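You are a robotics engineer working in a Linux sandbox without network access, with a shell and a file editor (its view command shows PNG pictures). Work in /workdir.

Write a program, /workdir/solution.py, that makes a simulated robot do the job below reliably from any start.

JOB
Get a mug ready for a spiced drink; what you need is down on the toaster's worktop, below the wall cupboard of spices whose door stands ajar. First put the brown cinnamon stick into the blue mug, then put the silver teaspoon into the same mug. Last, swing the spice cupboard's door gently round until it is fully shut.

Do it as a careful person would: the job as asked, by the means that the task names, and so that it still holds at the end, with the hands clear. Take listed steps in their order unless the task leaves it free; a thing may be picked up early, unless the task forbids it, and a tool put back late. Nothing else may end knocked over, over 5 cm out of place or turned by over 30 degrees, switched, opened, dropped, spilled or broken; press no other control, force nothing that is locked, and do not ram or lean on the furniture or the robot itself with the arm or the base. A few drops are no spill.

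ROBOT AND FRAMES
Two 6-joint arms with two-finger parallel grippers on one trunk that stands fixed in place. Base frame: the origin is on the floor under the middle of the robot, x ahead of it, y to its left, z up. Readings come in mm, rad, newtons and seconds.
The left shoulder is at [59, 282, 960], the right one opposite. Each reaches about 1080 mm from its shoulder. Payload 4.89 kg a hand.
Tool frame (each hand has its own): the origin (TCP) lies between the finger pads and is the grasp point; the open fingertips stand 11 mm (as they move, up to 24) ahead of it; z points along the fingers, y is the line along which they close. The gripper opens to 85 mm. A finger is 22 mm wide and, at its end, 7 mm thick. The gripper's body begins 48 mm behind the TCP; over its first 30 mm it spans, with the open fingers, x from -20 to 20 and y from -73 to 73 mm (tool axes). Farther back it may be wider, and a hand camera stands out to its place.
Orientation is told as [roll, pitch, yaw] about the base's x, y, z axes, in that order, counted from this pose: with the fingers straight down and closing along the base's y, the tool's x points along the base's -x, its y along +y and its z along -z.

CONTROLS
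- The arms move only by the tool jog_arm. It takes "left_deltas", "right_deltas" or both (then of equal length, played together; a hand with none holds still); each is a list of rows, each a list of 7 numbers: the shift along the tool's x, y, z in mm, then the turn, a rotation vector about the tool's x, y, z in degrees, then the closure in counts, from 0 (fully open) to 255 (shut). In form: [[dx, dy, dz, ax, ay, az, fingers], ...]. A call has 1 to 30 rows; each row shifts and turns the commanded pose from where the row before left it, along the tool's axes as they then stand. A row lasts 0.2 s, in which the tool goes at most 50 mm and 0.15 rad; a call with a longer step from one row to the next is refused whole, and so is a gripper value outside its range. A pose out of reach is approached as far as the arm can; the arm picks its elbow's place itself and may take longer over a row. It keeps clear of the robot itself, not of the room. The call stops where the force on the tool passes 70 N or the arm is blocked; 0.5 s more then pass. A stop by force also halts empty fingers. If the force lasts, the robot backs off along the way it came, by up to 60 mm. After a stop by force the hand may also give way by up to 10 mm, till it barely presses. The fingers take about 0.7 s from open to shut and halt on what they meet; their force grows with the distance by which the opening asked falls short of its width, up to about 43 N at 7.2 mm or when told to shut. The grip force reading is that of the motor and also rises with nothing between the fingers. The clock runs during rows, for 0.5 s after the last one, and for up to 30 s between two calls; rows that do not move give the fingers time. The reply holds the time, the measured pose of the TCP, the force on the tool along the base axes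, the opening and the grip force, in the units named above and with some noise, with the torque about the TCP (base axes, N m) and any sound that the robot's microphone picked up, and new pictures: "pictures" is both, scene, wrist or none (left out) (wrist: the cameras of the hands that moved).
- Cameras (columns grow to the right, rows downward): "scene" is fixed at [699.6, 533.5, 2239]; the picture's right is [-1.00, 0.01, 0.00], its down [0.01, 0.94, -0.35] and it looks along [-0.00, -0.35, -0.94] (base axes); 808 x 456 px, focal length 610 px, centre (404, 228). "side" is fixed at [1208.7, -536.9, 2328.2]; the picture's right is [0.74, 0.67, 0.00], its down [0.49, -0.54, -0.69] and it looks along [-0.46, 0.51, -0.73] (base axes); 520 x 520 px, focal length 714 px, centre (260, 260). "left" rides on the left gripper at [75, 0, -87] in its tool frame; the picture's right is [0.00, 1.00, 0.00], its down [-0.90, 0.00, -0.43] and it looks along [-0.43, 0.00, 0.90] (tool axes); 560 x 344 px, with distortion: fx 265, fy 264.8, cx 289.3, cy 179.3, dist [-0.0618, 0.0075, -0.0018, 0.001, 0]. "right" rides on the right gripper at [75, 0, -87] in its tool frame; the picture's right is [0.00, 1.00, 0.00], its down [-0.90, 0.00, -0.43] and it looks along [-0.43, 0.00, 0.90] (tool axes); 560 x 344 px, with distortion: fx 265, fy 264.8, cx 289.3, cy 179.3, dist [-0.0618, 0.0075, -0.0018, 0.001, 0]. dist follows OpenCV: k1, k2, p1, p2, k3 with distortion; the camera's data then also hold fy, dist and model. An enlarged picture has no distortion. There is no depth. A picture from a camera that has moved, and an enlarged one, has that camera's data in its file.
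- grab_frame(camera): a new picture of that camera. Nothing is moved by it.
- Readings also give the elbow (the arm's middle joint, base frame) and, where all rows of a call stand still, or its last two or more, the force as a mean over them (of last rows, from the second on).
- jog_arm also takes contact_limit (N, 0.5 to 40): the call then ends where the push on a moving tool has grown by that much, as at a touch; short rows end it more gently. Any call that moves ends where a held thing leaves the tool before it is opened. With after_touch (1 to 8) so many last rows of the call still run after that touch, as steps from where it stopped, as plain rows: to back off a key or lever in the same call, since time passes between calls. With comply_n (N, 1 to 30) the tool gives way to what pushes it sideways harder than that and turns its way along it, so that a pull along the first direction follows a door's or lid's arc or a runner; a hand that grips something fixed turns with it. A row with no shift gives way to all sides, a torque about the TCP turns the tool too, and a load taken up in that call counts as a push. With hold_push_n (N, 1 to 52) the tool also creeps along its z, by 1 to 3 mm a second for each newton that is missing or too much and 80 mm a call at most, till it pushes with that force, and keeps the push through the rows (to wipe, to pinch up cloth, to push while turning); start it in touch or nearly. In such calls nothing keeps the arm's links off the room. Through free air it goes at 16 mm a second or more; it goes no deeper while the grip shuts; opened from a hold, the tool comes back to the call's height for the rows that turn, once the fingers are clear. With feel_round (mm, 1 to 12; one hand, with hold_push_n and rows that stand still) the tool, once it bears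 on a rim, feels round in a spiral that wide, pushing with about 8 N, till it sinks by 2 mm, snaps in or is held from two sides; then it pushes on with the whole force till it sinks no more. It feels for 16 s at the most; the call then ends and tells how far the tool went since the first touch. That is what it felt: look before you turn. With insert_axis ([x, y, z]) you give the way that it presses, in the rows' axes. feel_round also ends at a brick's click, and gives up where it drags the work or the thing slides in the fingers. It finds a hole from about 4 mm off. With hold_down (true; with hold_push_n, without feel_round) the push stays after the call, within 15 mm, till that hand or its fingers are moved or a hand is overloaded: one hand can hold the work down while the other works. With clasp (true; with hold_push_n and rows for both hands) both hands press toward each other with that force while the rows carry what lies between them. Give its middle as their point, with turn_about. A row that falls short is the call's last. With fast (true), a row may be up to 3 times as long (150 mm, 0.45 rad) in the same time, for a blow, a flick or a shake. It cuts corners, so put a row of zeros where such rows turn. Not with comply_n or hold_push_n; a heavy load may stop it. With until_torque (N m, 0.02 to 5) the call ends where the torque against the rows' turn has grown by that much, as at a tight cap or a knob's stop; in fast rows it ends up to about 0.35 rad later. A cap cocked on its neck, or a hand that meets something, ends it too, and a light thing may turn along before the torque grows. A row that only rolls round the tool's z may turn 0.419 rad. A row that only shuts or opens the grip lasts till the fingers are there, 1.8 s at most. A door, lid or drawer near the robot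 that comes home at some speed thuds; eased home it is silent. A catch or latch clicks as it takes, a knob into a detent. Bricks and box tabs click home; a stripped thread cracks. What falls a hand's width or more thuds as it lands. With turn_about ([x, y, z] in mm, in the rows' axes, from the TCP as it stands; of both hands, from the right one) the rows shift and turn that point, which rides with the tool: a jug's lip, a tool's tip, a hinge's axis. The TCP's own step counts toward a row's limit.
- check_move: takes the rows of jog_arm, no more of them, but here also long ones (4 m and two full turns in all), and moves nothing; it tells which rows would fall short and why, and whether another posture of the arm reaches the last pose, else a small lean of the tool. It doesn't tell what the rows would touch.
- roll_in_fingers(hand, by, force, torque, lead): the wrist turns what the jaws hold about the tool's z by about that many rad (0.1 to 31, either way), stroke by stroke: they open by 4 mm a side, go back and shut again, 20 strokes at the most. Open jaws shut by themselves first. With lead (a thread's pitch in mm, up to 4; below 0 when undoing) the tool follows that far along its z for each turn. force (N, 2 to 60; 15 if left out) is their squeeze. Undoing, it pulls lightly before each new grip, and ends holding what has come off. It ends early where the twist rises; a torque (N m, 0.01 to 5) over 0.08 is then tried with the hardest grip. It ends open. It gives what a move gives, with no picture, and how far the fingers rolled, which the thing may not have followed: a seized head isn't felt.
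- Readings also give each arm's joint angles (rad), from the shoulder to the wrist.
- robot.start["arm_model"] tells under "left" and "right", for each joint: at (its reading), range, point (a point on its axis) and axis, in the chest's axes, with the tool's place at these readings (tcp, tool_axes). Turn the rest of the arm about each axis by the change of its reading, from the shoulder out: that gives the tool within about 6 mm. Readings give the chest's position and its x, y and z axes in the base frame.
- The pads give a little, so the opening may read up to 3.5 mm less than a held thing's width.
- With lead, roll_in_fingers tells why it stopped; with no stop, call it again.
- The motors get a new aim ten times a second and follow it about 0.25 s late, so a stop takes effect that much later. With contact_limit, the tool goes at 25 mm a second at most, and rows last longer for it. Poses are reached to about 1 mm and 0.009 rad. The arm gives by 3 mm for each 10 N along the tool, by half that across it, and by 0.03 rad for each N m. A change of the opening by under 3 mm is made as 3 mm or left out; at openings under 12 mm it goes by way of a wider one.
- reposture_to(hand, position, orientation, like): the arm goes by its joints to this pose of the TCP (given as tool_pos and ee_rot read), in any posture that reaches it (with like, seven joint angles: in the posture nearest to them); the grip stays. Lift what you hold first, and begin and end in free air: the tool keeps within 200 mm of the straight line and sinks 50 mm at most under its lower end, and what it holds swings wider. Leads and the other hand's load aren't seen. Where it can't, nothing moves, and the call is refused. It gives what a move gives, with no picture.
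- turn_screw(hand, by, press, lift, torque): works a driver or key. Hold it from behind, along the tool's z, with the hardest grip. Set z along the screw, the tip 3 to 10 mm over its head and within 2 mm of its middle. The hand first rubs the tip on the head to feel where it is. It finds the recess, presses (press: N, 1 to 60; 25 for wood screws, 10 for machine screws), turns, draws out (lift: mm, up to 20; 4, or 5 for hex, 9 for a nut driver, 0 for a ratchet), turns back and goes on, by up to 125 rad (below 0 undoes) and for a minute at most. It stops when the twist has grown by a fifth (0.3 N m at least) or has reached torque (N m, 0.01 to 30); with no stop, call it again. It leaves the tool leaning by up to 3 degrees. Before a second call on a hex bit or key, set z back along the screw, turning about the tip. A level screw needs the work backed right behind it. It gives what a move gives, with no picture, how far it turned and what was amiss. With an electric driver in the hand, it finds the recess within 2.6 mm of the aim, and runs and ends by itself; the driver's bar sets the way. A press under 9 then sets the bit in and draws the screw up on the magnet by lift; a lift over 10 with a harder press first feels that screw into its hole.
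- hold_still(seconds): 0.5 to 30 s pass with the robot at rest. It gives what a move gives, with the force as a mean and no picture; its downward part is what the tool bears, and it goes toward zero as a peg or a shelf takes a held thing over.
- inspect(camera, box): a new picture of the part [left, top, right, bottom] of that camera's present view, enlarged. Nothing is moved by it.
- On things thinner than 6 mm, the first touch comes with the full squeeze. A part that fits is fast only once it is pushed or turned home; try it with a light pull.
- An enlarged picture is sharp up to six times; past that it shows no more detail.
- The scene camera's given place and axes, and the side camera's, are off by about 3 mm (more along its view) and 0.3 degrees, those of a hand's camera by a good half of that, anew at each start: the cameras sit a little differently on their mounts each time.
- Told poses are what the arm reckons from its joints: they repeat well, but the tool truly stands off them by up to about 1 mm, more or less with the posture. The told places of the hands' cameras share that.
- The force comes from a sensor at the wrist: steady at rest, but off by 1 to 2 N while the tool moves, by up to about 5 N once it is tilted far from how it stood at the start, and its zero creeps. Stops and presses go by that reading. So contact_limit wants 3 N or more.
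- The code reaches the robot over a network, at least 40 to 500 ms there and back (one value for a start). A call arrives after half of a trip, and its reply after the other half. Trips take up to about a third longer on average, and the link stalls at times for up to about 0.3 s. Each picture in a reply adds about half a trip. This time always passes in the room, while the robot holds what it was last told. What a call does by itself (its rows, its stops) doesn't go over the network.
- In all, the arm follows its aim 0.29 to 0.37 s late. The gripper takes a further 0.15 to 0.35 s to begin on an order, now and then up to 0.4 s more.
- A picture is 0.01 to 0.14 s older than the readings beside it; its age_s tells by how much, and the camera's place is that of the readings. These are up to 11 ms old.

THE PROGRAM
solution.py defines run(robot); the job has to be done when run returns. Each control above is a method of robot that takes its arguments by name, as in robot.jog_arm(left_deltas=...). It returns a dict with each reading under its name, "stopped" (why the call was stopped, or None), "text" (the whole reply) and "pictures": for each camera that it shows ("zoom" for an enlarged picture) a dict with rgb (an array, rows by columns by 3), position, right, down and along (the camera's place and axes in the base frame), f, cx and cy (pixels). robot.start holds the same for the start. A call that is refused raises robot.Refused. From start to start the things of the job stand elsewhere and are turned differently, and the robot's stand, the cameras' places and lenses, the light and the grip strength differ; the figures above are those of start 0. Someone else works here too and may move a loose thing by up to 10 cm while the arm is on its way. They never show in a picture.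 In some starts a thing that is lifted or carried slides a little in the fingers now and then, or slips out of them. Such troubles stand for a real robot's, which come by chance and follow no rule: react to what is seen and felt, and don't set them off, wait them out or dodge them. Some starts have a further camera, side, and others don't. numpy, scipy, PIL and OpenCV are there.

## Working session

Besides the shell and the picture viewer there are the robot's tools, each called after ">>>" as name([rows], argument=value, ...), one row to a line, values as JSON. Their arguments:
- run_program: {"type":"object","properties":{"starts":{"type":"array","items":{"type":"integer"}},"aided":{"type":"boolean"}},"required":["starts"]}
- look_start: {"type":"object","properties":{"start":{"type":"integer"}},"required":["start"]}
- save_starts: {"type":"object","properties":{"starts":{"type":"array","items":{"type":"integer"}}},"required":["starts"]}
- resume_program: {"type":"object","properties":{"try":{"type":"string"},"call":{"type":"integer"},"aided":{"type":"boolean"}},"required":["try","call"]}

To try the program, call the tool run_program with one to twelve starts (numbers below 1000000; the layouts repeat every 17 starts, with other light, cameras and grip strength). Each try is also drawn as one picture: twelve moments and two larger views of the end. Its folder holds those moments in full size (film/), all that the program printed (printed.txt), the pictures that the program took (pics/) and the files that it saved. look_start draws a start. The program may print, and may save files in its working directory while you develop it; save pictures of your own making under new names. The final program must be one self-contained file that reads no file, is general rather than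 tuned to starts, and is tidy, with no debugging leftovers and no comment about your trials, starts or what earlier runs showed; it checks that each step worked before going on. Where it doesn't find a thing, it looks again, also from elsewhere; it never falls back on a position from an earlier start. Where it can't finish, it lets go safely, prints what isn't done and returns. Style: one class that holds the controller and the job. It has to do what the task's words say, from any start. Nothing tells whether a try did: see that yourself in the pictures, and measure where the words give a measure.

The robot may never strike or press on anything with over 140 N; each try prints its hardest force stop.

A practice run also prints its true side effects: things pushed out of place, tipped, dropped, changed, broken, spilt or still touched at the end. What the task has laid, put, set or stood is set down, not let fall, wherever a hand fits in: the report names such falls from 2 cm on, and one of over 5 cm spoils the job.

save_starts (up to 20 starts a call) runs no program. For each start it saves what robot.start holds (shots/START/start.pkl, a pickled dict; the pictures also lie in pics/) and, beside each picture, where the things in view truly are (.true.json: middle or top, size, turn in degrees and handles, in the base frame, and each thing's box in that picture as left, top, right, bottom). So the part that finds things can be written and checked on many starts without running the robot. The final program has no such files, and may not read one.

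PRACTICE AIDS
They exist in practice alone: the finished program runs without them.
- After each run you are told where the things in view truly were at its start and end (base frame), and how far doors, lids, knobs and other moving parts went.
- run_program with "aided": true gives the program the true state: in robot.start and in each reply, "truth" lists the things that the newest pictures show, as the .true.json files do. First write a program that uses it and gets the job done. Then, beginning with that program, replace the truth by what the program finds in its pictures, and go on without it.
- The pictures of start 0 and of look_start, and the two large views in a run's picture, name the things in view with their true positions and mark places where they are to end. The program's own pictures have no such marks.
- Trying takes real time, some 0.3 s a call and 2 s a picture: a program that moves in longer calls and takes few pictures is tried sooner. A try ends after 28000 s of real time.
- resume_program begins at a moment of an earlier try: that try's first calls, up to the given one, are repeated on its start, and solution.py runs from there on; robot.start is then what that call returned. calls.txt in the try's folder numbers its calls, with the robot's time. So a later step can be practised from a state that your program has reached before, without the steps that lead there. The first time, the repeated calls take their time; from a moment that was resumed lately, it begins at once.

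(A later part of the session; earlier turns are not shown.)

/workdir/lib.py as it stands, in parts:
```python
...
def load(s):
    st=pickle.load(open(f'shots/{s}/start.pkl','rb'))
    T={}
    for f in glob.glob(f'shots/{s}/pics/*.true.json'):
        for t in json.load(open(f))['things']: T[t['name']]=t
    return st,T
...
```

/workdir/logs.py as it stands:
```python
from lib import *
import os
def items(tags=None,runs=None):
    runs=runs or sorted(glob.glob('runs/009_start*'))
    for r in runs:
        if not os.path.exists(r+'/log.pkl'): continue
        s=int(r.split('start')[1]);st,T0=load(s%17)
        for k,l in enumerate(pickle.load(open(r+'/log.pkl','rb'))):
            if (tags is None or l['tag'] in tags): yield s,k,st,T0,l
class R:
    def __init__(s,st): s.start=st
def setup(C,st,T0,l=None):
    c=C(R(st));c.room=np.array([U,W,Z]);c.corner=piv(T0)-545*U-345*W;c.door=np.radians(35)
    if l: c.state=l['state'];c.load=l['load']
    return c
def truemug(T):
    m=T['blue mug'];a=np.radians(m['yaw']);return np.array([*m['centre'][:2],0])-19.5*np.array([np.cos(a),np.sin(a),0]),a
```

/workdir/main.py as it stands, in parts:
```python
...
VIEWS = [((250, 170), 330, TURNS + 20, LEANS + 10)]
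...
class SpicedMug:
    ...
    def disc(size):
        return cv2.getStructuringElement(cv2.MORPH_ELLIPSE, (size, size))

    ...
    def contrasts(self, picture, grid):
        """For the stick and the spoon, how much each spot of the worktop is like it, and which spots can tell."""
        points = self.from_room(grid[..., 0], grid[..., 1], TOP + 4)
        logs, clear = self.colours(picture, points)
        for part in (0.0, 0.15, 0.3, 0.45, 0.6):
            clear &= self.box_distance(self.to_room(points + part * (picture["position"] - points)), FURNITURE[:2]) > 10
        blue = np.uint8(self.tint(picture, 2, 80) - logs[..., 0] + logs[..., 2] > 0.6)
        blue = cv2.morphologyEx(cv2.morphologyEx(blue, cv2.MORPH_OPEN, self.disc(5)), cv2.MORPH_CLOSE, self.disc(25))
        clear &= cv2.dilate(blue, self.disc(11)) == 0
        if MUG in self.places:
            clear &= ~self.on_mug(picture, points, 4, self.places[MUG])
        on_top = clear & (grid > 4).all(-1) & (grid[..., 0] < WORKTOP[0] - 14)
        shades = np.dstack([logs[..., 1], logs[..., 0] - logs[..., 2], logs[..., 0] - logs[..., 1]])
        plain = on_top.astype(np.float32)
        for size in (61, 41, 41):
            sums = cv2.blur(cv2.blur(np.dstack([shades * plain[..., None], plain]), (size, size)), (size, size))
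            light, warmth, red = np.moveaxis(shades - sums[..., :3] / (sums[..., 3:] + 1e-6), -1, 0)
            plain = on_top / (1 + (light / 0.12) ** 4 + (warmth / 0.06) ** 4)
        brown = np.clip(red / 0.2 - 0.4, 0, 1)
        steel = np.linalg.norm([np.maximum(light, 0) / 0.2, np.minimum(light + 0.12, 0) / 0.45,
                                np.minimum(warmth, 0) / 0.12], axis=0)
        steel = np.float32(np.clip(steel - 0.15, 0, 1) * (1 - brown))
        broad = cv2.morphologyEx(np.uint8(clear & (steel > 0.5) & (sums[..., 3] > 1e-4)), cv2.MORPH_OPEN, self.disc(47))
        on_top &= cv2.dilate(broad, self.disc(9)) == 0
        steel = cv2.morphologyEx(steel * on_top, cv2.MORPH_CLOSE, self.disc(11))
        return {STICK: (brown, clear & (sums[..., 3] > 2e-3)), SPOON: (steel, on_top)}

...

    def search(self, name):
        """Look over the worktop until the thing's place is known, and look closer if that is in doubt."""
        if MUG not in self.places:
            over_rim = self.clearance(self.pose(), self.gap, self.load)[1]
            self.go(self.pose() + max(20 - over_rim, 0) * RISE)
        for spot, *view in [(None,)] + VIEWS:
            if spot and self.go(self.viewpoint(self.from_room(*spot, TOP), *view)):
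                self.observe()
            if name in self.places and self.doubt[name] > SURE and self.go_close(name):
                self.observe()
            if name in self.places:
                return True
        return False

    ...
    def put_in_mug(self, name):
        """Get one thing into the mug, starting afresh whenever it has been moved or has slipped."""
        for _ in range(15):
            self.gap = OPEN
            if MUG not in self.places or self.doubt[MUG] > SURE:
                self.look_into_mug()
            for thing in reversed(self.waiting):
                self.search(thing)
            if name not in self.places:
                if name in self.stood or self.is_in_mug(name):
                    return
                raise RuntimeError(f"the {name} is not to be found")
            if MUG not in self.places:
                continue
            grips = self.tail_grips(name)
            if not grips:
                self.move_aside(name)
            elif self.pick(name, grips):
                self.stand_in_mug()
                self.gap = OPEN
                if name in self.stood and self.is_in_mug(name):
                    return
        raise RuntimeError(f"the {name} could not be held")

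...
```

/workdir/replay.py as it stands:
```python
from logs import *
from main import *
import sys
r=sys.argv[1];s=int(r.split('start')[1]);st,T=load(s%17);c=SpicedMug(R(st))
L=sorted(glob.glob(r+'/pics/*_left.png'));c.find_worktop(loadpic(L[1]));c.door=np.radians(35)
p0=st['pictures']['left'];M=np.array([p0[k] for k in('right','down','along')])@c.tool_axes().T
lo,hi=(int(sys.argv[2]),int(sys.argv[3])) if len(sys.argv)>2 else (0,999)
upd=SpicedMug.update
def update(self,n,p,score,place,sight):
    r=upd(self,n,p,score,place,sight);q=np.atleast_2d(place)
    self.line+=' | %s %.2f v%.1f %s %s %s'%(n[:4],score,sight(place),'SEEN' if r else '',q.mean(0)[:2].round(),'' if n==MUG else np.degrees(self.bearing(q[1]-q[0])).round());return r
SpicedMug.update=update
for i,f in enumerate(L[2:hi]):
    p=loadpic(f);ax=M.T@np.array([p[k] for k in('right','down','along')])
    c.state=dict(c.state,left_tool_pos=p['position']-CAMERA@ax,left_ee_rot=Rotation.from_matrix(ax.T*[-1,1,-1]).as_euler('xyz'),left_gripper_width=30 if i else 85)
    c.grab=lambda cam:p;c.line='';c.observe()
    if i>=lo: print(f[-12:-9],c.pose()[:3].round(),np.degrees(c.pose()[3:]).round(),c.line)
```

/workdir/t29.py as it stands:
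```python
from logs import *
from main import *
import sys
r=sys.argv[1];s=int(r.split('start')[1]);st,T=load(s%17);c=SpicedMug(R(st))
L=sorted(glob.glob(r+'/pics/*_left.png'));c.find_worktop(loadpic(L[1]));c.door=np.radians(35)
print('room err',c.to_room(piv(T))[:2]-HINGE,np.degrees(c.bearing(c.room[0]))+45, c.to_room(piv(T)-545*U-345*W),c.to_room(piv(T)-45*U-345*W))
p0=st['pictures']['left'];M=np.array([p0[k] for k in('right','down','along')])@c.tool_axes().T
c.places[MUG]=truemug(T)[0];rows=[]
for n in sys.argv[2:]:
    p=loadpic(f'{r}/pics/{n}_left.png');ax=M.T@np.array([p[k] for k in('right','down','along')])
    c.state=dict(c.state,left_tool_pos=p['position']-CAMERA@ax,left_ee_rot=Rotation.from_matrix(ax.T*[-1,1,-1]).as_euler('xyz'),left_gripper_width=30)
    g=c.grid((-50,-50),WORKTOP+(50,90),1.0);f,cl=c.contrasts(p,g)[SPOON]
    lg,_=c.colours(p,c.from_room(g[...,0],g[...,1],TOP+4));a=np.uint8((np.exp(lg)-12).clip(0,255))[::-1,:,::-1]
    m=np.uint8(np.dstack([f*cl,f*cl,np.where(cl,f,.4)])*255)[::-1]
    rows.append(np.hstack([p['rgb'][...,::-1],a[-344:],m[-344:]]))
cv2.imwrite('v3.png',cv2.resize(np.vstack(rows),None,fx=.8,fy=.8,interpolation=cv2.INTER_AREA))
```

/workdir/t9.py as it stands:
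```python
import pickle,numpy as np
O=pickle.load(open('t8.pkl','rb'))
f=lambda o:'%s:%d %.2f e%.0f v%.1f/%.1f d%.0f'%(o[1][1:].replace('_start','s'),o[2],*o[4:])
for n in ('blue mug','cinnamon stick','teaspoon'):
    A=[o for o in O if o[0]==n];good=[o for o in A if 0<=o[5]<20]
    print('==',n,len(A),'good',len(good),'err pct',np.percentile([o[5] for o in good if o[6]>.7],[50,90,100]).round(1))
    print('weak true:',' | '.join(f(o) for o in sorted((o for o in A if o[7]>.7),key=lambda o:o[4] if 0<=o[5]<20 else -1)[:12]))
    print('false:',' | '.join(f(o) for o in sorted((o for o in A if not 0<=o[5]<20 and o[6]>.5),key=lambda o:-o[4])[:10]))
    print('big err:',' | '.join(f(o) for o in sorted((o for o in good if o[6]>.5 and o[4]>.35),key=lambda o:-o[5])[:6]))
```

View /workdir/v3.png

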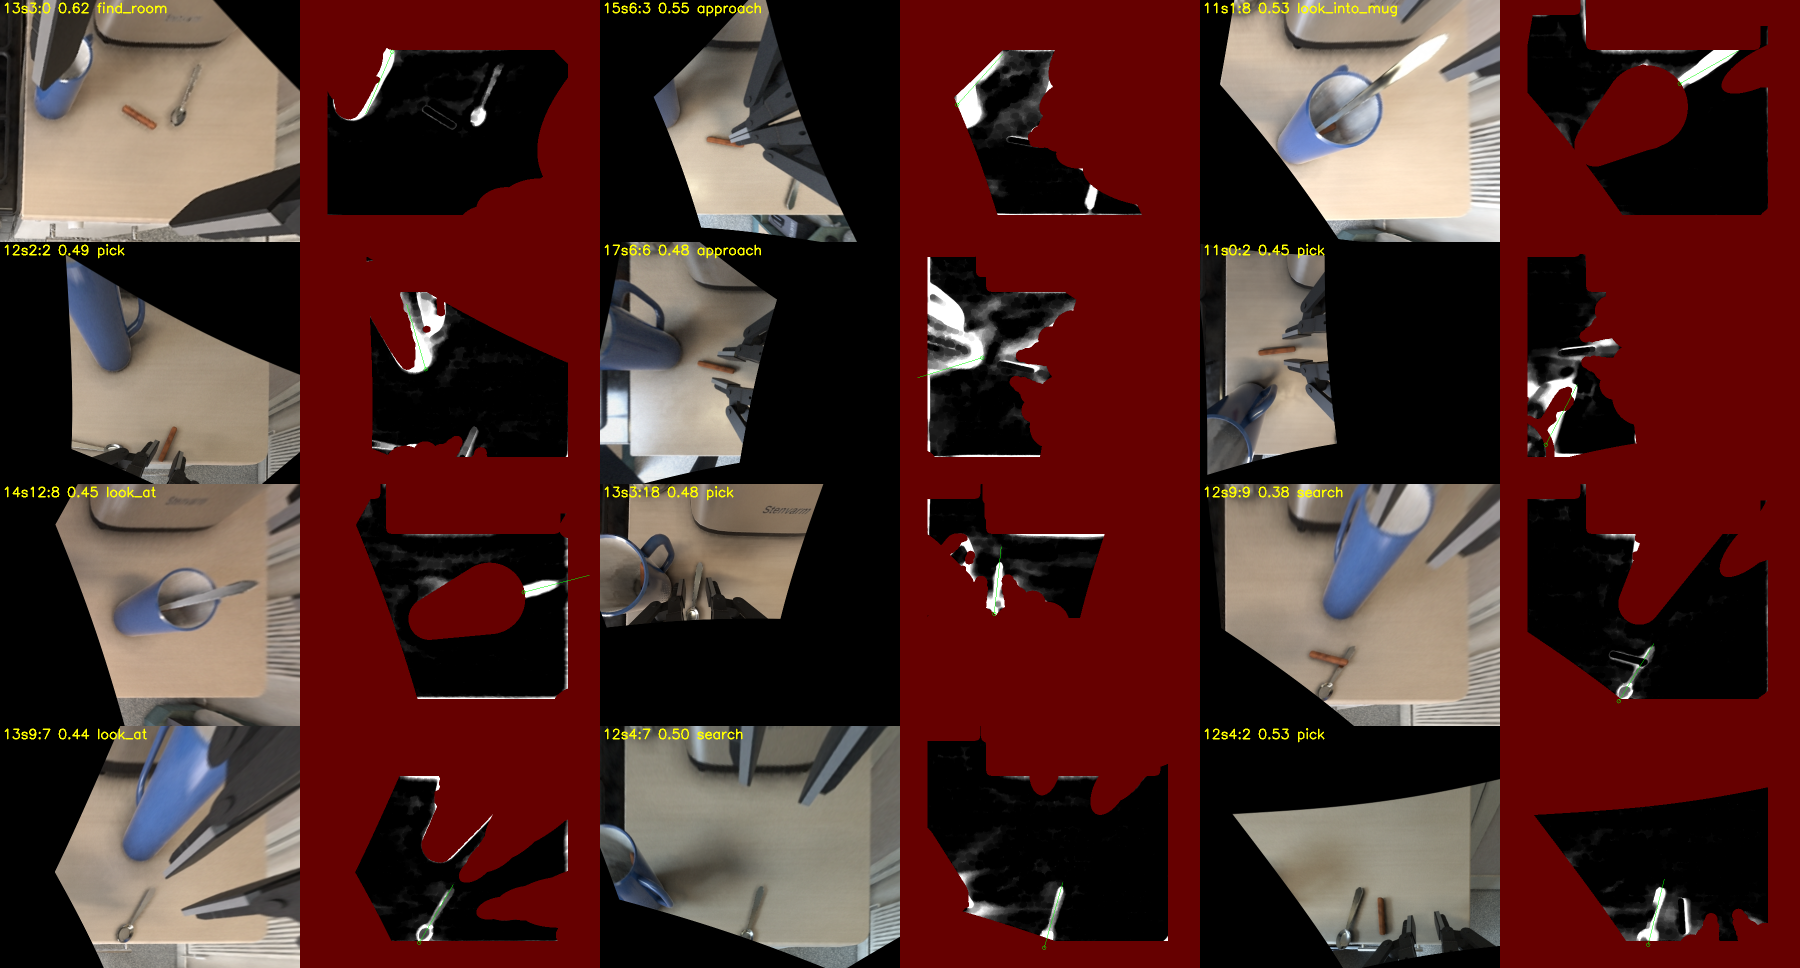

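```bash
cd /workdir && cp t8.pkl t8_old.pkl && python - <<'E'
s=open('main.py').read()
old='''        broad = cv2.morphologyEx(np.uint8(clear & (steel > 0.5) & (sums[..., 3] > 1e-4)), cv2.MORPH_OPEN, self.disc(47))
        on_top &= cv2.dilate(broad, self.disc(9)) == 0
'''
new='''        broad = cv2.morphologyEx(np.uint8(~on_top | (steel > 0.5)), cv2.MORPH_OPEN, self.disc(47))
        on_top &= cv2.dilate(broad & on_top, self.disc(7)) == 0
'''
assert old in s
open('main.py','w').write(s.replace(old,new))
E
python t8.py 011 012 013 014 015 016 017 && python t9.py | cut -c1-420 | tail -4; cat > t35.py <<'E'
import pickle,numpy as np
A={o[:3]:o for o in pickle.load(open('t8_old.pkl','rb')) if o[0]=='teaspoon'};B={o[:3]:o for o in pickle.load(open('t8.pkl','rb')) if o[0]=='teaspoon'}
ok=lambda o:0<=o[5]<20 and o[4]>.35 and o[6]>.5
f=lambda o:'%.2f e%.0f v%.1f/%.1f'%o[4:8]
print(sum(map(ok,A.values())),sum(map(ok,B.values())))
for k in A:
    if ok(A[k])!=ok(B[k]) or ok(A[k]) and abs(A[k][4]-B[k][4])>.08: print(k[1:],A[k][3],f(A[k]),'->',f(B[k]))
E
python t35.py; python t29.py runs/025_start3001 036 039 060 075 >/dev/null; python replay.py runs/025_start3001 0 20 | cut -c1-40,115-
```

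```text
== teaspoon 378 good 286 err pct [ 3.2  7.7 16.8]
weak true: 13s3:17 0.46 e25 v1.0/0.8 d180 | 12s9:9 0.36 e5 v0.9/0.9 d260 | 12s9:1 0.39 e3 v0.9/0.9 d260 | 12s9:15 0.41 e3 v0.9/0.9 d262 | 13s9:7 0.41 e5 v0.9/0.9 d223 | 13s9:2 0.42 e5 v0.9/0.9 d221 | 12s9:0 0.44 e5 v0.9/0.9 d500 | 13s9:0 0.44 e5 v0.9/0.9 d500 | 11s1:0 0.45 e8 v0.8/0.9 d638 | 12s4:7 0.46 e7 v0.8/0.8 d271 | 12s4:0 0.46 e5 v0.8/0.8 d468 | 12s4:5 0.46 e5 v0.9/0.8 d363
false: 11s1:8 0.47 e999 v0.8/0.0 d245 | 13s3:17 0.46 e25 v1.0/0.8 d180 | 17s6:6 0.45 e377 v0.8/0.0 d228 | 14s12:8 0.45 e999 v0.6/0.0 d309 | 13s3:18 0.44 e-6 v0.7/0.7 d180 | 11s0:7 0.42 e999 v0.9/0.0 d257 | 13s10:11 0.42 e999 v0.9/0.0 d314 | 15s6:7 0.42 e411 v0.9/0.0 d217 | 14s6:3 0.42 e354 v1.0/0.0 d221 | 13s9:11 0.42 e999 v0.6/0.0 d317
big err: 12s4:2 0.51 e17 v0.9/0.9 d240 | 12s5:4 0.53 e13 v0.9/0.7 d266 | 13s3:0 0.52 e12 v1.0/1.0 d625 | 12s3:0 0.52 e12 v1.0/1.0 d625 | 11s1:1 0.75 e11 v1.0/0.9 d413 | 11s1:4 0.73 e11 v0.9/0.9 d425
272 266
('012_start10', 1) look_into_mug 0.48 e3 v0.6/0.6 -> 0.47 e3 v0.5/0.5
('012_start10', 4) look_into_mug 0.47 e4 v0.6/0.6 -> 0.46 e4 v0.5/0.5
('012_start12', 7) pick 0.74 e3 v0.8/0.8 -> 0.62 e3 v0.6/0.6
('012_start14', 3) come_over_mug 0.36 e2 v0.6/0.6 -> 0.35 e2 v0.6/0.6
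('012_start3', 0) find_room 0.62 e277 v0.9/1.0 -> 0.52 e12 v1.0/1.0
('012_start9', 2) search 0.40 e6 v0.6/0.6 -> 0.38 e399 v0.6/0.5
('013_start14', 4) look_at 0.36 e2 v0.6/0.6 -> 0.34 e1 v0.6/0.6
('013_start3', 0) find_room 0.62 e277 v0.9/1.0 -> 0.52 e12 v1.0/1.0
('013_start3', 13) look_at 0.51 e8 v0.6/0.5 -> 0.50 e10 v0.5/0.5
('013_start3', 17) pick 0.56 e16 v0.9/0.9 -> 0.46 e25 v1.0/0.8
('014_start13', 4) look_at 0.79 e3 v0.9/0.9 -> 0.71 e3 v0.9/0.9
('014_start15', 3) pick 0.48 e5 v0.6/0.5 -> 0.38 e3 v0.4/0.3
('015_start13', 8) look_at 0.75 e3 v0.9/0.9 -> 0.65 e3 v0.8/0.8
('017_start15', 1) look_at 0.60 e3 v0.7/0.7 -> 0.51 e3 v0.6/0.5
002 [ 513.  283. 1229.] [-0.  0.]  | blu56 v0.9 SEEN [711. 195.] 13.0
007 [ 770.  318. 1128.] [-30.  25.]  | beas 0.64 v0.9 SEEN [718. 198.] 12.0
010 [ 916.   93. 1026.] [-21.  25.]  | b0.15 v0.0  [496. 272.] -47.0
014 [920.  54. 974.] [-155.  -50.]  | bl.15 v0.0  [498. 274.] -48.0
026 [ 754.  323. 1116.] [-24.  35.]  | b| teas 0.44 v0.6 SEEN [710. 196.] 13.0
036 [ 774.  320. 1128.] [-30.  25.]  | b0.62 v0.9 SEEN [718. 198.] 12.0
039 [767. 210. 975.] [13.  0.]  | blue 06 SEEN [675. 255.] -0.0
041 [ 756.   71. 1003.] [-27.  15.]  | b6 v0.1  [884.  82.] 16.0
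044 [797.  32. 975.] [-45.  -0.]  | blue0.0  [496. 275.] -49.0
047 [ 806.   16. 1004.] [-28.  15.]  | b5 v0.0  [906. -59.] 41.0
050 [805.  20. 974.] [-45.   0.]  | blue0.0  [906. -59.] 41.0
060 [ 667.  231. 1083.] [ 7. 35.]  | blu.33 v0.5  [680. 256.] 2.0
063 [ 783.   39. 1003.] [-28.  15.]  | b6 v0.0  [1004.  109.] 40.0
067 [755.  74. 976.] [132. -20.]  | blue0.0  [906. -59.] 41.0
071 [ 799.   27. 1003.] [-28.  15.]  | b5 v0.0  [498. 356.] 48.0
075 [770.  62. 977.] [132. -20.]  | blue0.0  [906. -59.] 41.0
087 [ 666.  231. 1083.] [ 7. 35.]  | blu.32 v0.5  [679. 256.] 2.0
089 [ 784.   38. 1003.] [-28.  15.]  | b6 v0.0  [1003.  108.] 41.0
```

```bash
cd /workdir && python - <<'E'
s=open('main.py').read()
s=s.replace('''    def search(self, name):
''','''    def search(self, name, first_view=0):
''')
s=s.replace("in [(None,)] + VIEWS:","in [(None,)] + VIEWS[first_view:] + VIEWS[:first_view]:")
s=s.replace('''        """Get one thing into the mug, starting afresh whenever it has been moved or has slipped."""
        for _ in range(15):
''','''        """Get one thing into the mug, starting afresh whenever it has been moved or has slipped.

        Late attempts begin their search from other views, in case the first one misleads.
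        """
        for attempt in range(20):
''')
s=s.replace("                self.search(thing)\n","                self.search(thing, max(attempt - 3, 0) % len(VIEWS))\n")
open('main.py','w').write(s)
E
awk 'length>120{print FILENAME": "FNR}' main.py; cp main.py solution.py; sed -n 1,80p sim.py | cut -c1-200 | head -70
```

```text
"""logic simulator: true geometry instead of pictures"""
from logs import *
from main import *
import main,time,sys,io,contextlib
from multiprocessing import Pool
ST={}
class Rob:
    class Refused(Exception): pass
    def __init__(s,st): s.start=st
class Sim(SpicedMug):
    def __init__(s,seed,trouble=True):
        s.r=r=np.random.default_rng(seed);k=int(r.choice([0,5,4]))
        if k not in ST: ST[k]=load(k)
        st,T=ST[k];s.P=np.array([513,282,1230,0,0.]);s.w=85.;super().__init__(Rob(st))
        s.room=np.array([U,W,Z]);s.corner=piv(T)-545*U-345*W;s.door=np.radians(35)
        s.ev=[];s.held=None;s.inmug=set();s.minc=np.array([99.,99,99]);s.true={};s.t=0
        s.mug=s.from_room(r.uniform(35,290),r.uniform(45,260),0.);s.handle=r.uniform(0,2*np.pi)
        for n in (STICK,SPOON):
            while True:
                e=s.ends(n,s.from_room(r.uniform(60,485),r.uniform(25,270),0.),r.uniform(0,6.3))
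                if s.free(n,e,25): break
            s.true[n]=e
        s.mover=r.choice([STICK,SPOON,STICK,SPOON,MUG,'no']) if trouble else 'no';s.slips=int(r.choice([0,1,2])) if trouble else 0
        s.pic0=dict(st['pictures']['left']);s.pic0['rgb']=np.zeros_like(s.pic0['rgb'])
    def ends(s,n,m,a): return m+np.outer([-.5,.5],s.way(a))*LENGTH[n]
    def mugd(s,pts,mug=None):
        mug=s.mug if mug is None else mug
        return np.minimum(np.linalg.norm(pts-mug,axis=1)-39,s.segment_distance(pts,mug,mug+75*s.way(s.handle))[0]-6).min()
    def free(s,n,e,m):
        q=s.to_room(e);c=q.mean(0)
        if (q[:,:2]<-2).any() or (q[:,0]>505).any() or (q[:,1]>335).any() or c[0]<20 or c[0]>485 or c[1]<20: return False
        pts=np.linspace(*e,15)
        if s.mugd(pts)<m+4: return False
        return all(s.segment_distance(pts,*o)[0].min()>m+8 for k,o in s.true.items() if k!=n)
    def reading(s,n):
        if n=='gripper_width': return s.w
        if n=='tool_pos': return s.P[:3].copy()
    def tool_axes(s): return s.axes(s.P)
    def pose(s): return s.P.copy()
    def find_room(s): s.observe()
    def shut_door(s):
        s.gap=SHUT;h=s.door_hold()
        if not s.go(s.at_door(s.door,45,*h)): raise RuntimeError('door')
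        s.ev.append('DONE')
    def observe(s,picture=None):
        ax=s.tool_axes();p=dict(s.pic0);p['position']=s.P[:3]+CAMERA@ax
        p['right'],p['down'],p['along']=np.array([[0,1,0],[-.9,0,-.43],[-.43,0,.9]])@ax;seen=[]
        def vis(pts,lying):
            ok=s.colours(p,pts[None])[1][0]
            if lying:
                ok&=~s.on_mug(p,pts,4,s.mug)
                for part in (0.0,.15,.3,.45,.6): ok&=s.box_distance(s.to_room(pts+part*(p['position']-pts)),FURNITURE[:2])>10
            return ok.mean()
        f=lambda at: vis(at+MUG_RIM*UP+MUG_RADIUS*s.way(CIRCLE),False)
        if s.update(MUG,p,.8*f(s.mug),s.mug.copy(),f): seen.append(MUG);s.handle_votes[int(s.handle/np.radians(4))%90]+=.3
        f=lambda at: vis(np.linspace(*at,20)+(TOP+4)*UP,True)
        for n in s.waiting:
            if s.load is not None and s.load[0]==n: continue
            e=s.true.get(n)
            if e is not None and n==STICK and n in s.places and np.abs(s.places[n]-e).max()>np.abs(s.places[n]-e[::-1]).max(): e=s.true[n]=e[::-1]
            if s.update(n,p,0 if e is None else .8*f(e),np.zeros((2,3)) if e is None else e.copy(),f): seen.append(n)
        s.ev.append('o');return p,seen
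    def shows_in_mug(s,n,p): return n in s.inmug
    def drop(s,spread):
        n,tip,tail=s.held;e=s.P[:3]+np.array([tip,tail])@s.tool_axes();m=e.mean(0)*[1,1,0];s.held=None
        if np.linalg.norm(e[0,:2]-s.mug[:2])<33: s.inmug.add(n);s.ev.append('IN');return
        if min(s.to_room(m)[:2])<0 or s.to_room(m)[0]>498: s.ev.append('OFFTOP')
        for k in range(300):
            q=s.ends(n,m+np.append(s.r.normal(size=2),0)*spread*(1+k/30),s.bearing(e[1]-e[0])+s.r.normal()*spread/40)
            if s.free(n,q,0) or spread==0: break
```

>>> run_program(starts=[3001,3009,3010,3011,3012,3013,3014,3015,3016])

```text
start 3001: the program ran to its end; ended at 170 s after 57 calls; force stops 0; side effects: none; picture: runs/026_start3001/film.png
truly, at the start (base frame, mm): cinnamon stick middle [959.0, 71.0, 914.0], turned 25.0 degrees; tea mug top [824.0, 290.0, 916.0], turned 67.0 degrees; teaspoon middle [715.0, 194.0, 913.0], turned 12.0 degrees; spice cupboard door middle [891.0, 225.0, 1673.0], turned to 35.0 degrees (shut 0.0, open 100.0); cooker front right burner knob middle [471.0, 353.0, 818.0], turned to 0.0 degrees (shut 0.0, open 170.0); blue mug middle [832.0, 307.0, 956.0], turned 67.0 degrees; cooker back right burner knob middle [427.0, 397.0, 818.0], turned to -0.0 degrees (shut 0.0, open 170.0)
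truly, at the end (base frame, mm): cinnamon stick middle [835.0, 286.0, 950.0], turned 156.0 degrees; tea mug top [824.0, 290.0, 916.0], turned 67.0 degrees; teaspoon middle [836.0, 288.0, 973.0], turned -12.0 degrees; spice cupboard door middle [968.0, 361.0, 1673.0], turned to -0.0 degrees (shut 0.0, open 100.0); toaster lever middle [1018.0, 404.0, 1036.0], slid to -0.0 (shut 0.0, open 76.0); blue mug middle [832.0, 307.0, 956.0], turned 67.0 degrees
truly, parts that move: spice cupboard door turns from 0 (shut) to 100 (open) degrees: 35 at the start, -0 to 35 on the way, -0 at the end; cooker front right burner knob turns from 0 (shut) to 170 (open) degrees: 0 at the start, 0 to 0 on the way, 0 at the end; cooker back right burner knob turns from 0 (shut) to 170 (open) degrees: -0 at the start, -0 to -0 on the way, -0 at the end; toaster lever slides from 0 (shut) to 76 (open) mm: -0 at the start, -0 to -0 on the way, -0 at the end; dishwasher start button slides from 0 (shut) to 2 (open) mm: -0 at the start, -0 to -0 on the way, -0 at the end; dishwasher program dial turns from 0 (shut) to 240 (open) degrees: 0 at the start, 0 to 0 on the way, 0 at the end; toaster cancel button slides from 0 (shut) to 2 (open) mm: -0 at the start, -0 to -0 on the way, -0 at the end; dishwasher power button slides from 0 (shut) to 2 (open) mm: -0 at the start, -0 to -0 on the way, -0 at the end

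start 3009: the program ran to its end; ended at 164 s after 62 calls; force stops 0; side effects: none; picture: runs/026_start3009/film.png
truly, at the start (base frame, mm): cinnamon stick middle [743.0, 391.0, 914.0], turned 142.0 degrees; tea mug top [632.0, 356.0, 916.0], turned -6.0 degrees; teaspoon middle [750.0, 197.0, 913.0], turned 33.0 degrees; spice cupboard door middle [891.0, 225.0, 1673.0], turned to 35.0 degrees (shut 0.0, open 100.0); blue mug middle [651.0, 354.0, 956.0], turned -6.0 degrees; cooker front right burner knob middle [471.0, 353.0, 818.0], turned to 0.0 degrees (shut 0.0, open 170.0); cooker back right burner knob middle [427.0, 397.0, 818.0], turned to -0.0 degrees (shut 0.0, open 170.0)
truly, at the end (base frame, mm): cinnamon stick middle [643.0, 355.0, 951.0], turned 174.0 degrees; teaspoon middle [646.0, 353.0, 974.0], turned -8.0 degrees; spice cupboard door middle [968.0, 361.0, 1673.0], turned to -0.0 degrees (shut 0.0, open 100.0); toaster lever middle [1018.0, 404.0, 1036.0], slid to -0.0 (shut 0.0, open 76.0)
truly, parts that move: spice cupboard door turns from 0 (shut) to 100 (open) degrees: 35 at the start, -0 to 35 on the way, -0 at the end; cooker front right burner knob turns from 0 (shut) to 170 (open) degrees: 0 at the start, 0 to 0 on the way, 0 at the end; cooker back right burner knob turns from 0 (shut) to 170 (open) degrees: -0 at the start, -0 to -0 on the way, -0 at the end; dishwasher power button slides from 0 (shut) to 2 (open) mm: -0 at the start, -0 to -0 on the way, -0 at the end; dishwasher program dial turns from 0 (shut) to 240 (open) degrees: 0 at the start, 0 to 0 on the way, 0 at the end; cooker back left burner knob turns from 0 (shut) to 170 (open) degrees: -0 at the start, -0 to -0 on the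 way, -0 at the end; cooker front left burner knob turns from 0 (shut) to 170 (open) degrees: 0 at the start, 0 to 0 on the way, 0 at the end; dishwasher start button slides from 0 (shut) to 2 (open) mm: -0 at the start, -0 to -0 on the way, -0 at the end

start 3010: the program ran to its end; ended at 159 s after 54 calls; force stops 0; side effects: none; picture: runs/026_start3010/film.png
truly, at the start (base frame, mm): cinnamon stick middle [832.0, 102.0, 914.0], turned 38.0 degrees; teaspoon middle [916.0, 168.0, 913.0], turned 102.0 degrees; spice cupboard door middle [891.0, 225.0, 1673.0], turned to 35.0 degrees (shut 0.0, open 100.0); blue mug middle [744.0, 327.0, 956.0], turned 30.0 degrees; cooker front right burner knob middle [471.0, 353.0, 818.0], turned to 0.0 degrees (shut 0.0, open 170.0); cooker back right burner knob middle [427.0, 397.0, 818.0], turned to -0.0 degrees (shut 0.0, open 170.0)
truly, at the end (base frame, mm): cinnamon stick middle [728.0, 318.0, 941.0], turned 158.0 degrees; teaspoon middle [741.0, 313.0, 982.0], turned -9.0 degrees; spice cupboard door middle [968.0, 361.0, 1673.0], turned to -0.0 degrees (shut 0.0, open 100.0); blue mug middle [744.0, 327.0, 956.0], turned 30.0 degrees; toaster lever middle [1018.0, 404.0, 1036.0], slid to -0.0 (shut 0.0, open 76.0)
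truly, parts that move: spice cupboard door turns from 0 (shut) to 100 (open) degrees: 35 at the start, -0 to 35 on the way, -0 at the end; cooker front right burner knob turns from 0 (shut) to 170 (open) degrees: 0 at the start, 0 to 0 on the way, 0 at the end; cooker back right burner knob turns from 0 (shut) to 170 (open) degrees: -0 at the start, -0 to -0 on the way, -0 at the end; dishwasher program dial turns from 0 (shut) to 240 (open) degrees: 0 at the start, 0 to 0 on the way, 0 at the end; dishwasher power button slides from 0 (shut) to 2 (open) mm: -0 at the start, -0 to -0 on the way, -0 at the end; cooker back left burner knob turns from 0 (shut) to 170 (open) degrees: -0 at the start, -0 to -0 on the way, -0 at the end; dishwasher start button slides from 0 (shut) to 2 (open) mm: -0 at the start, -0 to -0 on the way, -0 at the end; toaster cancel button slides from 0 (shut) to 2 (open) mm: -0 at the start, -0 to -0 on the way, -0 at the end

start 3011: the program ran to its end; ended at 173 s after 57 calls; force stops 0; side effects: none; picture: runs/026_start3011/film.png
truly, at the start (base frame, mm): cinnamon stick middle [745.0, 133.0, 914.0], turned 22.0 degrees; teaspoon middle [631.0, 234.0, 913.0], turned 126.0 degrees; spice cupboard door middle [891.0, 225.0, 1673.0], turned to 35.0 degrees (shut 0.0, open 100.0); blue mug middle [812.0, 337.0, 956.0], turned -25.0 degrees; cooker front right burner knob middle [471.0, 353.0, 818.0], turned to 0.0 degrees (shut 0.0, open 170.0); cooker back right burner knob middle [427.0, 397.0, 818.0], turned to -0.0 degrees (shut 0.0, open 170.0)
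truly, at the end (base frame, mm): cinnamon stick middle [810.0, 344.0, 953.0], turned 158.0 degrees; teaspoon middle [811.0, 348.0, 976.0], turned -12.0 degrees; spice cupboard door middle [968.0, 361.0, 1673.0], turned to -0.0 degrees (shut 0.0, open 100.0); toaster lever middle [1018.0, 404.0, 1036.0], slid to -0.0 (shut 0.0, open 76.0); blue mug middle [812.0, 337.0, 956.0], turned -25.0 degrees
truly, parts that move: spice cupboard door turns from 0 (shut) to 100 (open) degrees: 35 at the start, -0 to 35 on the way, -0 at the end; cooker front right burner knob turns from 0 (shut) to 170 (open) degrees: 0 at the start, 0 to 0 on the way, 0 at the end; cooker back right burner knob turns from 0 (shut) to 170 (open) degrees: -0 at the start, -0 to -0 on the way, -0 at the end; toaster lever slides from 0 (shut) to 76 (open) mm: -0 at the start, -0 to -0 on the way, -0 at the end; dishwasher program dial turns from 0 (shut) to 240 (open) degrees: 0 at the start, 0 to 0 on the way, 0 at the end; dishwasher power button slides from 0 (shut) to 2 (open) mm: -0 at the start, -0 to -0 on the way, -0 at the end; dishwasher start button slides from 0 (shut) to 2 (open) mm: -0 at the start, -0 to -0 on the way, -0 at the end

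start 3012: the program ran to its end; ended at 188 s after 71 calls; force stops 0; side effects: none; picture: runs/026_start3012/film.png
truly, at the start (base frame, mm): cinnamon stick middle [815.0, 297.0, 914.0], turned 105.0 degrees; teaspoon middle [912.0, 264.0, 913.0], turned 23.0 degrees; spice cupboard door middle [891.0, 225.0, 1673.0], turned to 35.0 degrees (shut 0.0, open 100.0); blue mug middle [734.0, 440.0, 956.0], turned 4.0 degrees; cooker front right burner knob middle [471.0, 353.0, 818.0], turned to 0.0 degrees (shut 0.0, open 170.0); cooker back right burner knob middle [427.0, 397.0, 818.0], turned to -0.0 degrees (shut 0.0, open 170.0)
truly, at the end (base frame, mm): cinnamon stick middle [716.0, 438.0, 941.0], turned 170.0 degrees; teaspoon middle [730.0, 440.0, 982.0], turned 2.0 degrees; spice cupboard door middle [968.0, 361.0, 1673.0], turned to -0.0 degrees (shut 0.0, open 100.0); toaster lever middle [1018.0, 404.0, 1036.0], slid to -0.0 (shut 0.0, open 76.0); blue mug middle [734.0, 440.0, 956.0], turned 4.0 degrees
truly, parts that move: spice cupboard door turns from 0 (shut) to 100 (open) degrees: 35 at the start, -0 to 35 on the way, -0 at the end; cooker front right burner knob turns from 0 (shut) to 170 (open) degrees: 0 at the start, 0 to 0 on the way, 0 at the end; cooker back right burner knob turns from 0 (shut) to 170 (open) degrees: -0 at the start, -0 to -0 on the way, -0 at the end; dishwasher program dial turns from 0 (shut) to 240 (open) degrees: 0 at the start, 0 to 0 on the way, 0 at the end; dishwasher power button slides from 0 (shut) to 2 (open) mm: -0 at the start, -0 to -0 on the way, -0 at the end; toaster lever slides from 0 (shut) to 76 (open) mm: -0 at the start, -0 to -0 on the way, -0 at the end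; dishwasher start button slides from 0 (shut) to 2 (open) mm: -0 at the start, -0 to -0 on the way, -0 at the end; cooker back left burner knob turns from 0 (shut) to 170 (open) degrees: -0 at the start, -0 to -0 on the way, -0 at the end

start 3013: the program ran to its end; ended at 175 s after 60 calls; force stops 0; side effects: none; picture: runs/026_start3013/film.png
truly, at the start (base frame, mm): cinnamon stick middle [771.0, 145.0, 914.0], turned 54.0 degrees; teaspoon middle [665.0, 238.0, 913.0], turned 28.0 degrees; spice cupboard door middle [820.0, 295.0, 1673.0], turned to 35.0 degrees (shut 0.0, open 100.0); blue mug middle [550.0, 401.0, 956.0], turned -73.0 degrees; cooker front right burner knob middle [400.0, 424.0, 818.0], turned to 0.0 degrees (shut 0.0, open 170.0)
truly, at the end (base frame, mm): cinnamon stick middle [554.0, 419.0, 949.0], turned 177.0 degrees; tea mug top [544.0, 419.0, 916.0], turned -73.0 degrees; teaspoon middle [553.0, 427.0, 973.0], turned 41.0 degrees; spice cupboard door middle [897.0, 432.0, 1673.0], turned to -0.0 degrees (shut 0.0, open 100.0); toaster lever middle [947.0, 474.0, 1036.0], slid to -0.0 (shut 0.0, open 76.0)
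truly, parts that move: spice cupboard door turns from 0 (shut) to 100 (open) degrees: 35 at the start, -0 to 35 on the way, -0 at the end; cooker front right burner knob turns from 0 (shut) to 170 (open) degrees: 0 at the start, 0 to 0 on the way, 0 at the end; cooker back right burner knob turns from 0 (shut) to 170 (open) degrees: -0 at the start, -0 to -0 on the way, -0 at the end; dishwasher program dial turns from 0 (shut) to 240 (open) degrees: 0 at the start, 0 to 0 on the way, 0 at the end; cooker back left burner knob turns from 0 (shut) to 170 (open) degrees: -0 at the start, -0 to -0 on the way, -0 at the end; cooker front left burner knob turns from 0 (shut) to 170 (open) degrees: 0 at the start, 0 to 0 on the way, 0 at the end; dishwasher start button slides from 0 (shut) to 2 (open) mm: -0 at the start, -0 to -0 on the way, -0 at the end; toaster browning dial turns from 0 (shut) to 250 (open) degrees: 100 at the start, 100 to 100 on the way, 100 at the end

start 3014: the program ran to its end; ended at 149 s after 55 calls; force stops 0; side effects: none; picture: runs/026_start3014/film.png
truly, at the start (base frame, mm): cinnamon stick middle [839.0, 60.0, 914.0], turned 71.0 degrees; tea mug top [607.0, 390.0, 916.0], turned 136.0 degrees; teaspoon middle [711.0, 205.0, 913.0], turned -135.0 degrees; spice cupboard door middle [855.0, 260.0, 1673.0], turned to 35.0 degrees (shut 0.0, open 100.0); blue mug middle [594.0, 403.0, 956.0], turned 136.0 degrees; cooker front right burner knob middle [435.0, 389.0, 818.0], turned to 0.0 degrees (shut 0.0, open 170.0)
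truly, at the end (base frame, mm): cinnamon stick middle [608.0, 392.0, 941.0], turned -7.0 degrees; teaspoon middle [622.0, 390.0, 981.0], turned -3.0 degrees; spice cupboard door middle [933.0, 397.0, 1673.0], turned to -0.0 degrees (shut 0.0, open 100.0); toaster lever middle [982.0, 439.0, 1036.0], slid to -0.0 (shut 0.0, open 76.0)
truly, parts that move: spice cupboard door turns from 0 (shut) to 100 (open) degrees: 35 at the start, -0 to 35 on the way, -0 at the end; cooker front right burner knob turns from 0 (shut) to 170 (open) degrees: 0 at the start, 0 to 0 on the way, 0 at the end; dishwasher power button slides from 0 (shut) to 2 (open) mm: -0 at the start, -0 to -0 on the way, -0 at the end; dishwasher program dial turns from 0 (shut) to 240 (open) degrees: 0 at the start, 0 to 0 on the way, 0 at the end; cooker back right burner knob turns from 0 (shut) to 170 (open) degrees: -0 at the start, -0 to -0 on the way, -0 at the end; toaster lever slides from 0 (shut) to 76 (open) mm: -0 at the start, -0 to -0 on the way, -0 at the end; cooker back left burner knob turns from 0 (shut) to 170 (open) degrees: -0 at the start, -0 to -0 on the way, -0 at the end; dishwasher start button slides from 0 (shut) to 2 (open) mm: -0 at the start, -0 to -0 on the way, -0 at the end

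start 3015: the program ran to its end; ended at 165 s after 58 calls; force stops 0; side effects: none; picture: runs/026_start3015/film.png
truly, at the start (base frame, mm): cinnamon stick middle [727.0, 315.0, 914.0], turned -55.0 degrees; tea mug top [681.0, 452.0, 916.0], turned 27.0 degrees; teaspoon middle [777.0, 160.0, 913.0], turned -150.0 degrees; spice cupboard door middle [855.0, 260.0, 1673.0], turned to 35.0 degrees (shut 0.0, open 100.0); blue mug middle [698.0, 460.0, 956.0], turned 27.0 degrees; cooker front right burner knob middle [435.0, 389.0, 818.0], turned to 0.0 degrees (shut 0.0, open 170.0)
truly, at the end (base frame, mm): cinnamon stick middle [696.0, 452.0, 952.0], turned 9.0 degrees; teaspoon middle [698.0, 453.0, 977.0], turned 7.0 degrees; spice cupboard door middle [933.0, 397.0, 1673.0], turned to -0.0 degrees (shut 0.0, open 100.0); toaster lever middle [982.0, 439.0, 1036.0], slid to -0.0 (shut 0.0, open 76.0); blue mug middle [698.0, 460.0, 956.0], turned 27.0 degrees
truly, parts that move: spice cupboard door turns from 0 (shut) to 100 (open) degrees: 35 at the start, -0 to 35 on the way, -0 at the end; cooker front right burner knob turns from 0 (shut) to 170 (open) degrees: 0 at the start, 0 to 0 on the way, 0 at the end; dishwasher program dial turns from 0 (shut) to 240 (open) degrees: 0 at the start, 0 to 0 on the way, 0 at the end; dishwasher power button slides from 0 (shut) to 2 (open) mm: -0 at the start, -0 to -0 on the way, -0 at the end; cooker back right burner knob turns from 0 (shut) to 170 (open) degrees: -0 at the start, -0 to -0 on the way, -0 at the end; toaster lever slides from 0 (shut) to 76 (open) mm: -0 at the start, -0 to -0 on the way, -0 at the end; dishwasher start button slides from 0 (shut) to 2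 (open) mm: -0 at the start, -0 to -0 on the way, -0 at the end; cooker back left burner knob turns from 0 (shut) to 170 (open) degrees: -0 at the start, -0 to -0 on the way, -0 at the end

start 3016: the program ran to its end; ended at 155 s after 55 calls; force stops 0; side effects: none; picture: runs/026_start3016/film.png
truly, at the start (base frame, mm): cinnamon stick middle [844.0, 320.0, 914.0], turned -19.0 degrees; tea mug top [680.0, 433.0, 916.0], turned 176.0 degrees; teaspoon middle [796.0, 204.0, 913.0], turned 130.0 degrees; spice cupboard door middle [820.0, 295.0, 1673.0], turned to 35.0 degrees (shut 0.0, open 100.0); blue mug middle [661.0, 435.0, 956.0], turned 176.0 degrees; cooker front right burner knob middle [400.0, 424.0, 818.0], turned to 0.0 degrees (shut 0.0, open 170.0)
truly, at the end (base frame, mm): cinnamon stick middle [680.0, 434.0, 941.0], turned 176.0 degrees; tea mug top [680.0, 433.0, 916.0], turned 176.0 degrees; teaspoon middle [694.0, 433.0, 982.0], turned 0.0 degrees; spice cupboard door middle [897.0, 432.0, 1673.0], turned to -0.0 degrees (shut 0.0, open 100.0); blue mug middle [661.0, 435.0, 956.0], turned 176.0 degrees; toaster lever middle [947.0, 474.0, 1036.0], slid to -0.0 (shut 0.0, open 76.0)
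truly, parts that move: spice cupboard door turns from 0 (shut) to 100 (open) degrees: 35 at the start, 0 to 35 on the way, -0 at the end; cooker front right burner knob turns from 0 (shut) to 170 (open) degrees: 0 at the start, 0 to 0 on the way, 0 at the end; toaster lever slides from 0 (shut) to 76 (open) mm: -0 at the start, -0 to -0 on the way, -0 at the end; dishwasher program dial turns from 0 (shut) to 240 (open) degrees: 0 at the start, 0 to 0 on the way, 0 at the end; cooker back right burner knob turns from 0 (shut) to 170 (open) degrees: -0 at the start, -0 to -0 on the way, -0 at the end; dishwasher start button slides from 0 (shut) to 2 (open) mm: -0 at the start, -0 to -0 on the way, -0 at the end
```

```bash
cd /workdir && cat rep.py | cut -c1-250; for s in 3003 3006; do echo $s; python replay.py runs/025_start$s | sed -E 's/\| (blue|cinn|teas) 0\.[0-9]+ v[0-9.]+  \[[^]]*\] *[-0-9.]* ?//g' | cut -c1-150; done
```

```text
import sys,glob,re
for r in sorted(glob.glob('runs/%s_start*'%sys.argv[1]),key=lambda r:int(r.split('start')[1])):
    out=[];mx=0;mt=0
    for l in open(r+'/dev.txt'):
        l=l.rstrip()
        m=re.search(r'HELD d \[(.*)\] tilt (\S+)',l)
        if m and 'stand_in' not in l: mx=max(mx,max(abs(float(x)) for x in m[1].split()));mt=max(mt,abs(float(m[2])))
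        if l.startswith('PICK '): w=l.split();out.append('P:'+w[1][:4]+re.search(r'\[.*',l)[0].replace('room ','r').replace('.','').replace('  ',' '))
        elif l.startswith('PICKED False'): out.append('miss')
        elif 'NO PLAN' in l: out.append('NOPLAN')
        elif 'left the tool' in l: out.append('SLIP@'+l.split()[0]+l.split()[1])
        elif 'blocked' in l: out.append('BLOCKED@'+l.split()[0])
        elif l.startswith('INMUG'): out.append('in:'+('T' if 'True' in l else 'F'))
        elif l.startswith('DOOR '): out.append('door:'+l.split()[1])
        elif 'CHANGED blue' in l: out.append('MUGMOVED')
        elif 'DOORMOVED' in l and not any(o.startswith('door:') for o in out): out.append('DOORMOVED'+l.split()[1])
        elif 'thud' in l: out.append('thud@'+l.split()[0])
        elif 'OBS' in l and ' search' in l: out.append('s')
        elif ' lay_down' in l and out[-1]!='lay': out.append('lay')
        elif 'click' in l: out.append('click')
    print(r[5:],' '.join(out),'| held %.0f,%.0f'%(mx,mt))
3003
002 [ 513.  281. 1230.] [-0.  0.]  | blue 0.81 v1.0 SEEN [639. 520.]  | cinn 0.88 v1.0 SEEN [725. 304.] -15.0 | teas 0.54 v0.8 SEEN [850. 141.] -106.0
007 [ 638.  519. 1089.] [10. 15.]  | blue 1.01 v1.0 SEEN [641. 522.]  | cinn 0.98 v1.0 SEEN [727. 304.] -16.0 
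010 [831. 149. 999.] [-19.  25.]  | teas 0.58 v0.9 SEEN [849. 141.] -104.0
015 [686. 315. 974.] [164. -50.]  | cinn 0.94 v1.0 SEEN [723. 304.] -15.0 | teas 0.69 v0.9 SEEN [845. 143.] -105.0
027 [ 611.  517. 1135.] [10. 15.]  | blue 0.90 v1.0 SEEN [641. 522.]  | teas 0.51 v0.8 SEEN [852. 143.] -105.0
037 [ 640.  522. 1089.] [10. 15.]  | blue 1.01 v1.0 SEEN [641. 523.]  
041 [834.  99. 976.] [-104.  -10.]  | teas 0.64 v0.9 SEEN [850. 138.] -104.0
054 [ 640.  520. 1090.] [55. 15.]  | blue 0.92 v1.0 SEEN [640. 523.]  
057 [ 598.  292. 1083.] [12. 35.]  | blue 0.78 v0.7 SEEN [642. 521.]  | teas 0.54 v1.0 SEEN [830. 191.] -89.0
059 [ 788.  202. 1025.] [-17.  25.]  | teas 0.63 v1.0 SEEN [828. 190.] -87.0
062 [830. 144. 977.] [-87. -10.]  | teas 0.76 v1.0 SEEN [829. 187.] -87.0
074 [ 639.  521. 1091.] [55. 15.]  | blue 0.91 v1.0 SEEN [640. 523.]  
076 [ 597.  292. 1084.] [12. 35.]  | blue 0.79 v0.7 SEEN [642. 520.]  | teas 0.54 v1.0 SEEN [809. 202.] -77.0
079 [ 767.  213. 1025.] [-16.  25.]  | teas 0.56 v1.0 SEEN [808. 200.] -75.0
081 [820. 157. 977.] [-76. -10.]  | teas 0.81 v1.0 SEEN [809. 200.] -75.0
090 [ 641.  521. 1089.] [55. 15.]  | blue 0.79 v1.0 SEEN [640. 523.]  
099 [ 611.  518. 1135.] [10. 15.]  | blue 0.93 v1.0 SEEN [641. 523.]  
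102 [ 636.  507. 1112.] [70. 15.]  | blue 0.79 v1.0 SEEN [640. 523.]  
3006
002 [ 512.  281. 1229.] [-0. -0.]  | blue 0.60 v1.0 SEEN [674. 225.]  | cinn 0.78 v1.0 SEEN [737. 418.] 22.0 | teas 0.35 v0.8 SEEN [846. 144.] -24.0
006 [ 644.  234. 1084.] [-17.  35.]  | blue 0.86 v1.0 SEEN [677. 224.]  | cinn 0.97 v1.0 SEEN [740. 419.] 22.0 
009 [ 597.  291. 1083.] [11. 35.]  | blue 0.80 v1.0 SEEN [676. 226.]  | cinn 0.91 v1.0 SEEN [740. 420.] 22.0 
011 [ 549.  356. 1056.] [-7. 15.]  
014 [ 750.  166. 1019.] [-20.  25.]  | teas 0.52 v0.8 SEEN [843. 145.] -24.0
016 [ 801.  159. 1026.] [-19.  25.]  | teas 0.52 v0.8 SEEN [845. 145.] -23.0
020 [704. 402. 975.] [-144.  -50.]  | cinn 0.91 v1.0 SEEN [737. 419.] 22.0 
031 [ 622.  227. 1128.] [-3. 25.]  | blue 0.79 v1.0 SEEN [676. 225.]  | cinn 0.60 v1.0 SEEN [885. 222.] -1.0 
042 [ 645.  234. 1083.] [-18.  35.]  | blue 0.87 v1.0 SEEN [677. 224.]  
044 [ 804.  158. 1025.] [-20.  25.]  | teas 0.53 v0.8 SEEN [846. 145.] -23.0
048 [838. 147. 975.] [-23.   0.]  | teas 0.61 v0.8 SEEN [846. 144.] -24.0
064 [ 597.  290. 1084.] [12. 35.]  | blue 0.83 v1.0 SEEN [676. 226.]  
066 [ 549.  357. 1056.] [-7. 15.]  
069 [ 749.  166. 1018.] [-20.  25.]  | teas 0.60 v1.0 SEEN [844. 213.] -117.0
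072 [821. 168. 977.] [-117.  -20.]  | teas 0.61 v1.0 SEEN [845. 210.] -116.0
082 [ 622.  227. 1127.] [-3. 25.]  | blue 0.67 v1.0 SEEN [676. 225.]  | teas 0.39 v0.7 SEEN [871. 206.] 180.0
091 [ 606.  247. 1116.] [-18.  35.]  | blue 0.78 v1.0 SEEN [676. 225.]  
```

```bash
cd /workdir && sed -i "s/out.append('door:'+l.split()\[1\])/out.append('door:'+l.split()[2])/; s/elif 'DOORMOVED' in l and not any(o.startswith('door:') for o in out)/elif 'DOORMOVED' in l and sum(o.startswith('door:') for o in out)<2/" rep.py && cat main.py dev.py > solution.py
```

```text
(no output)
```

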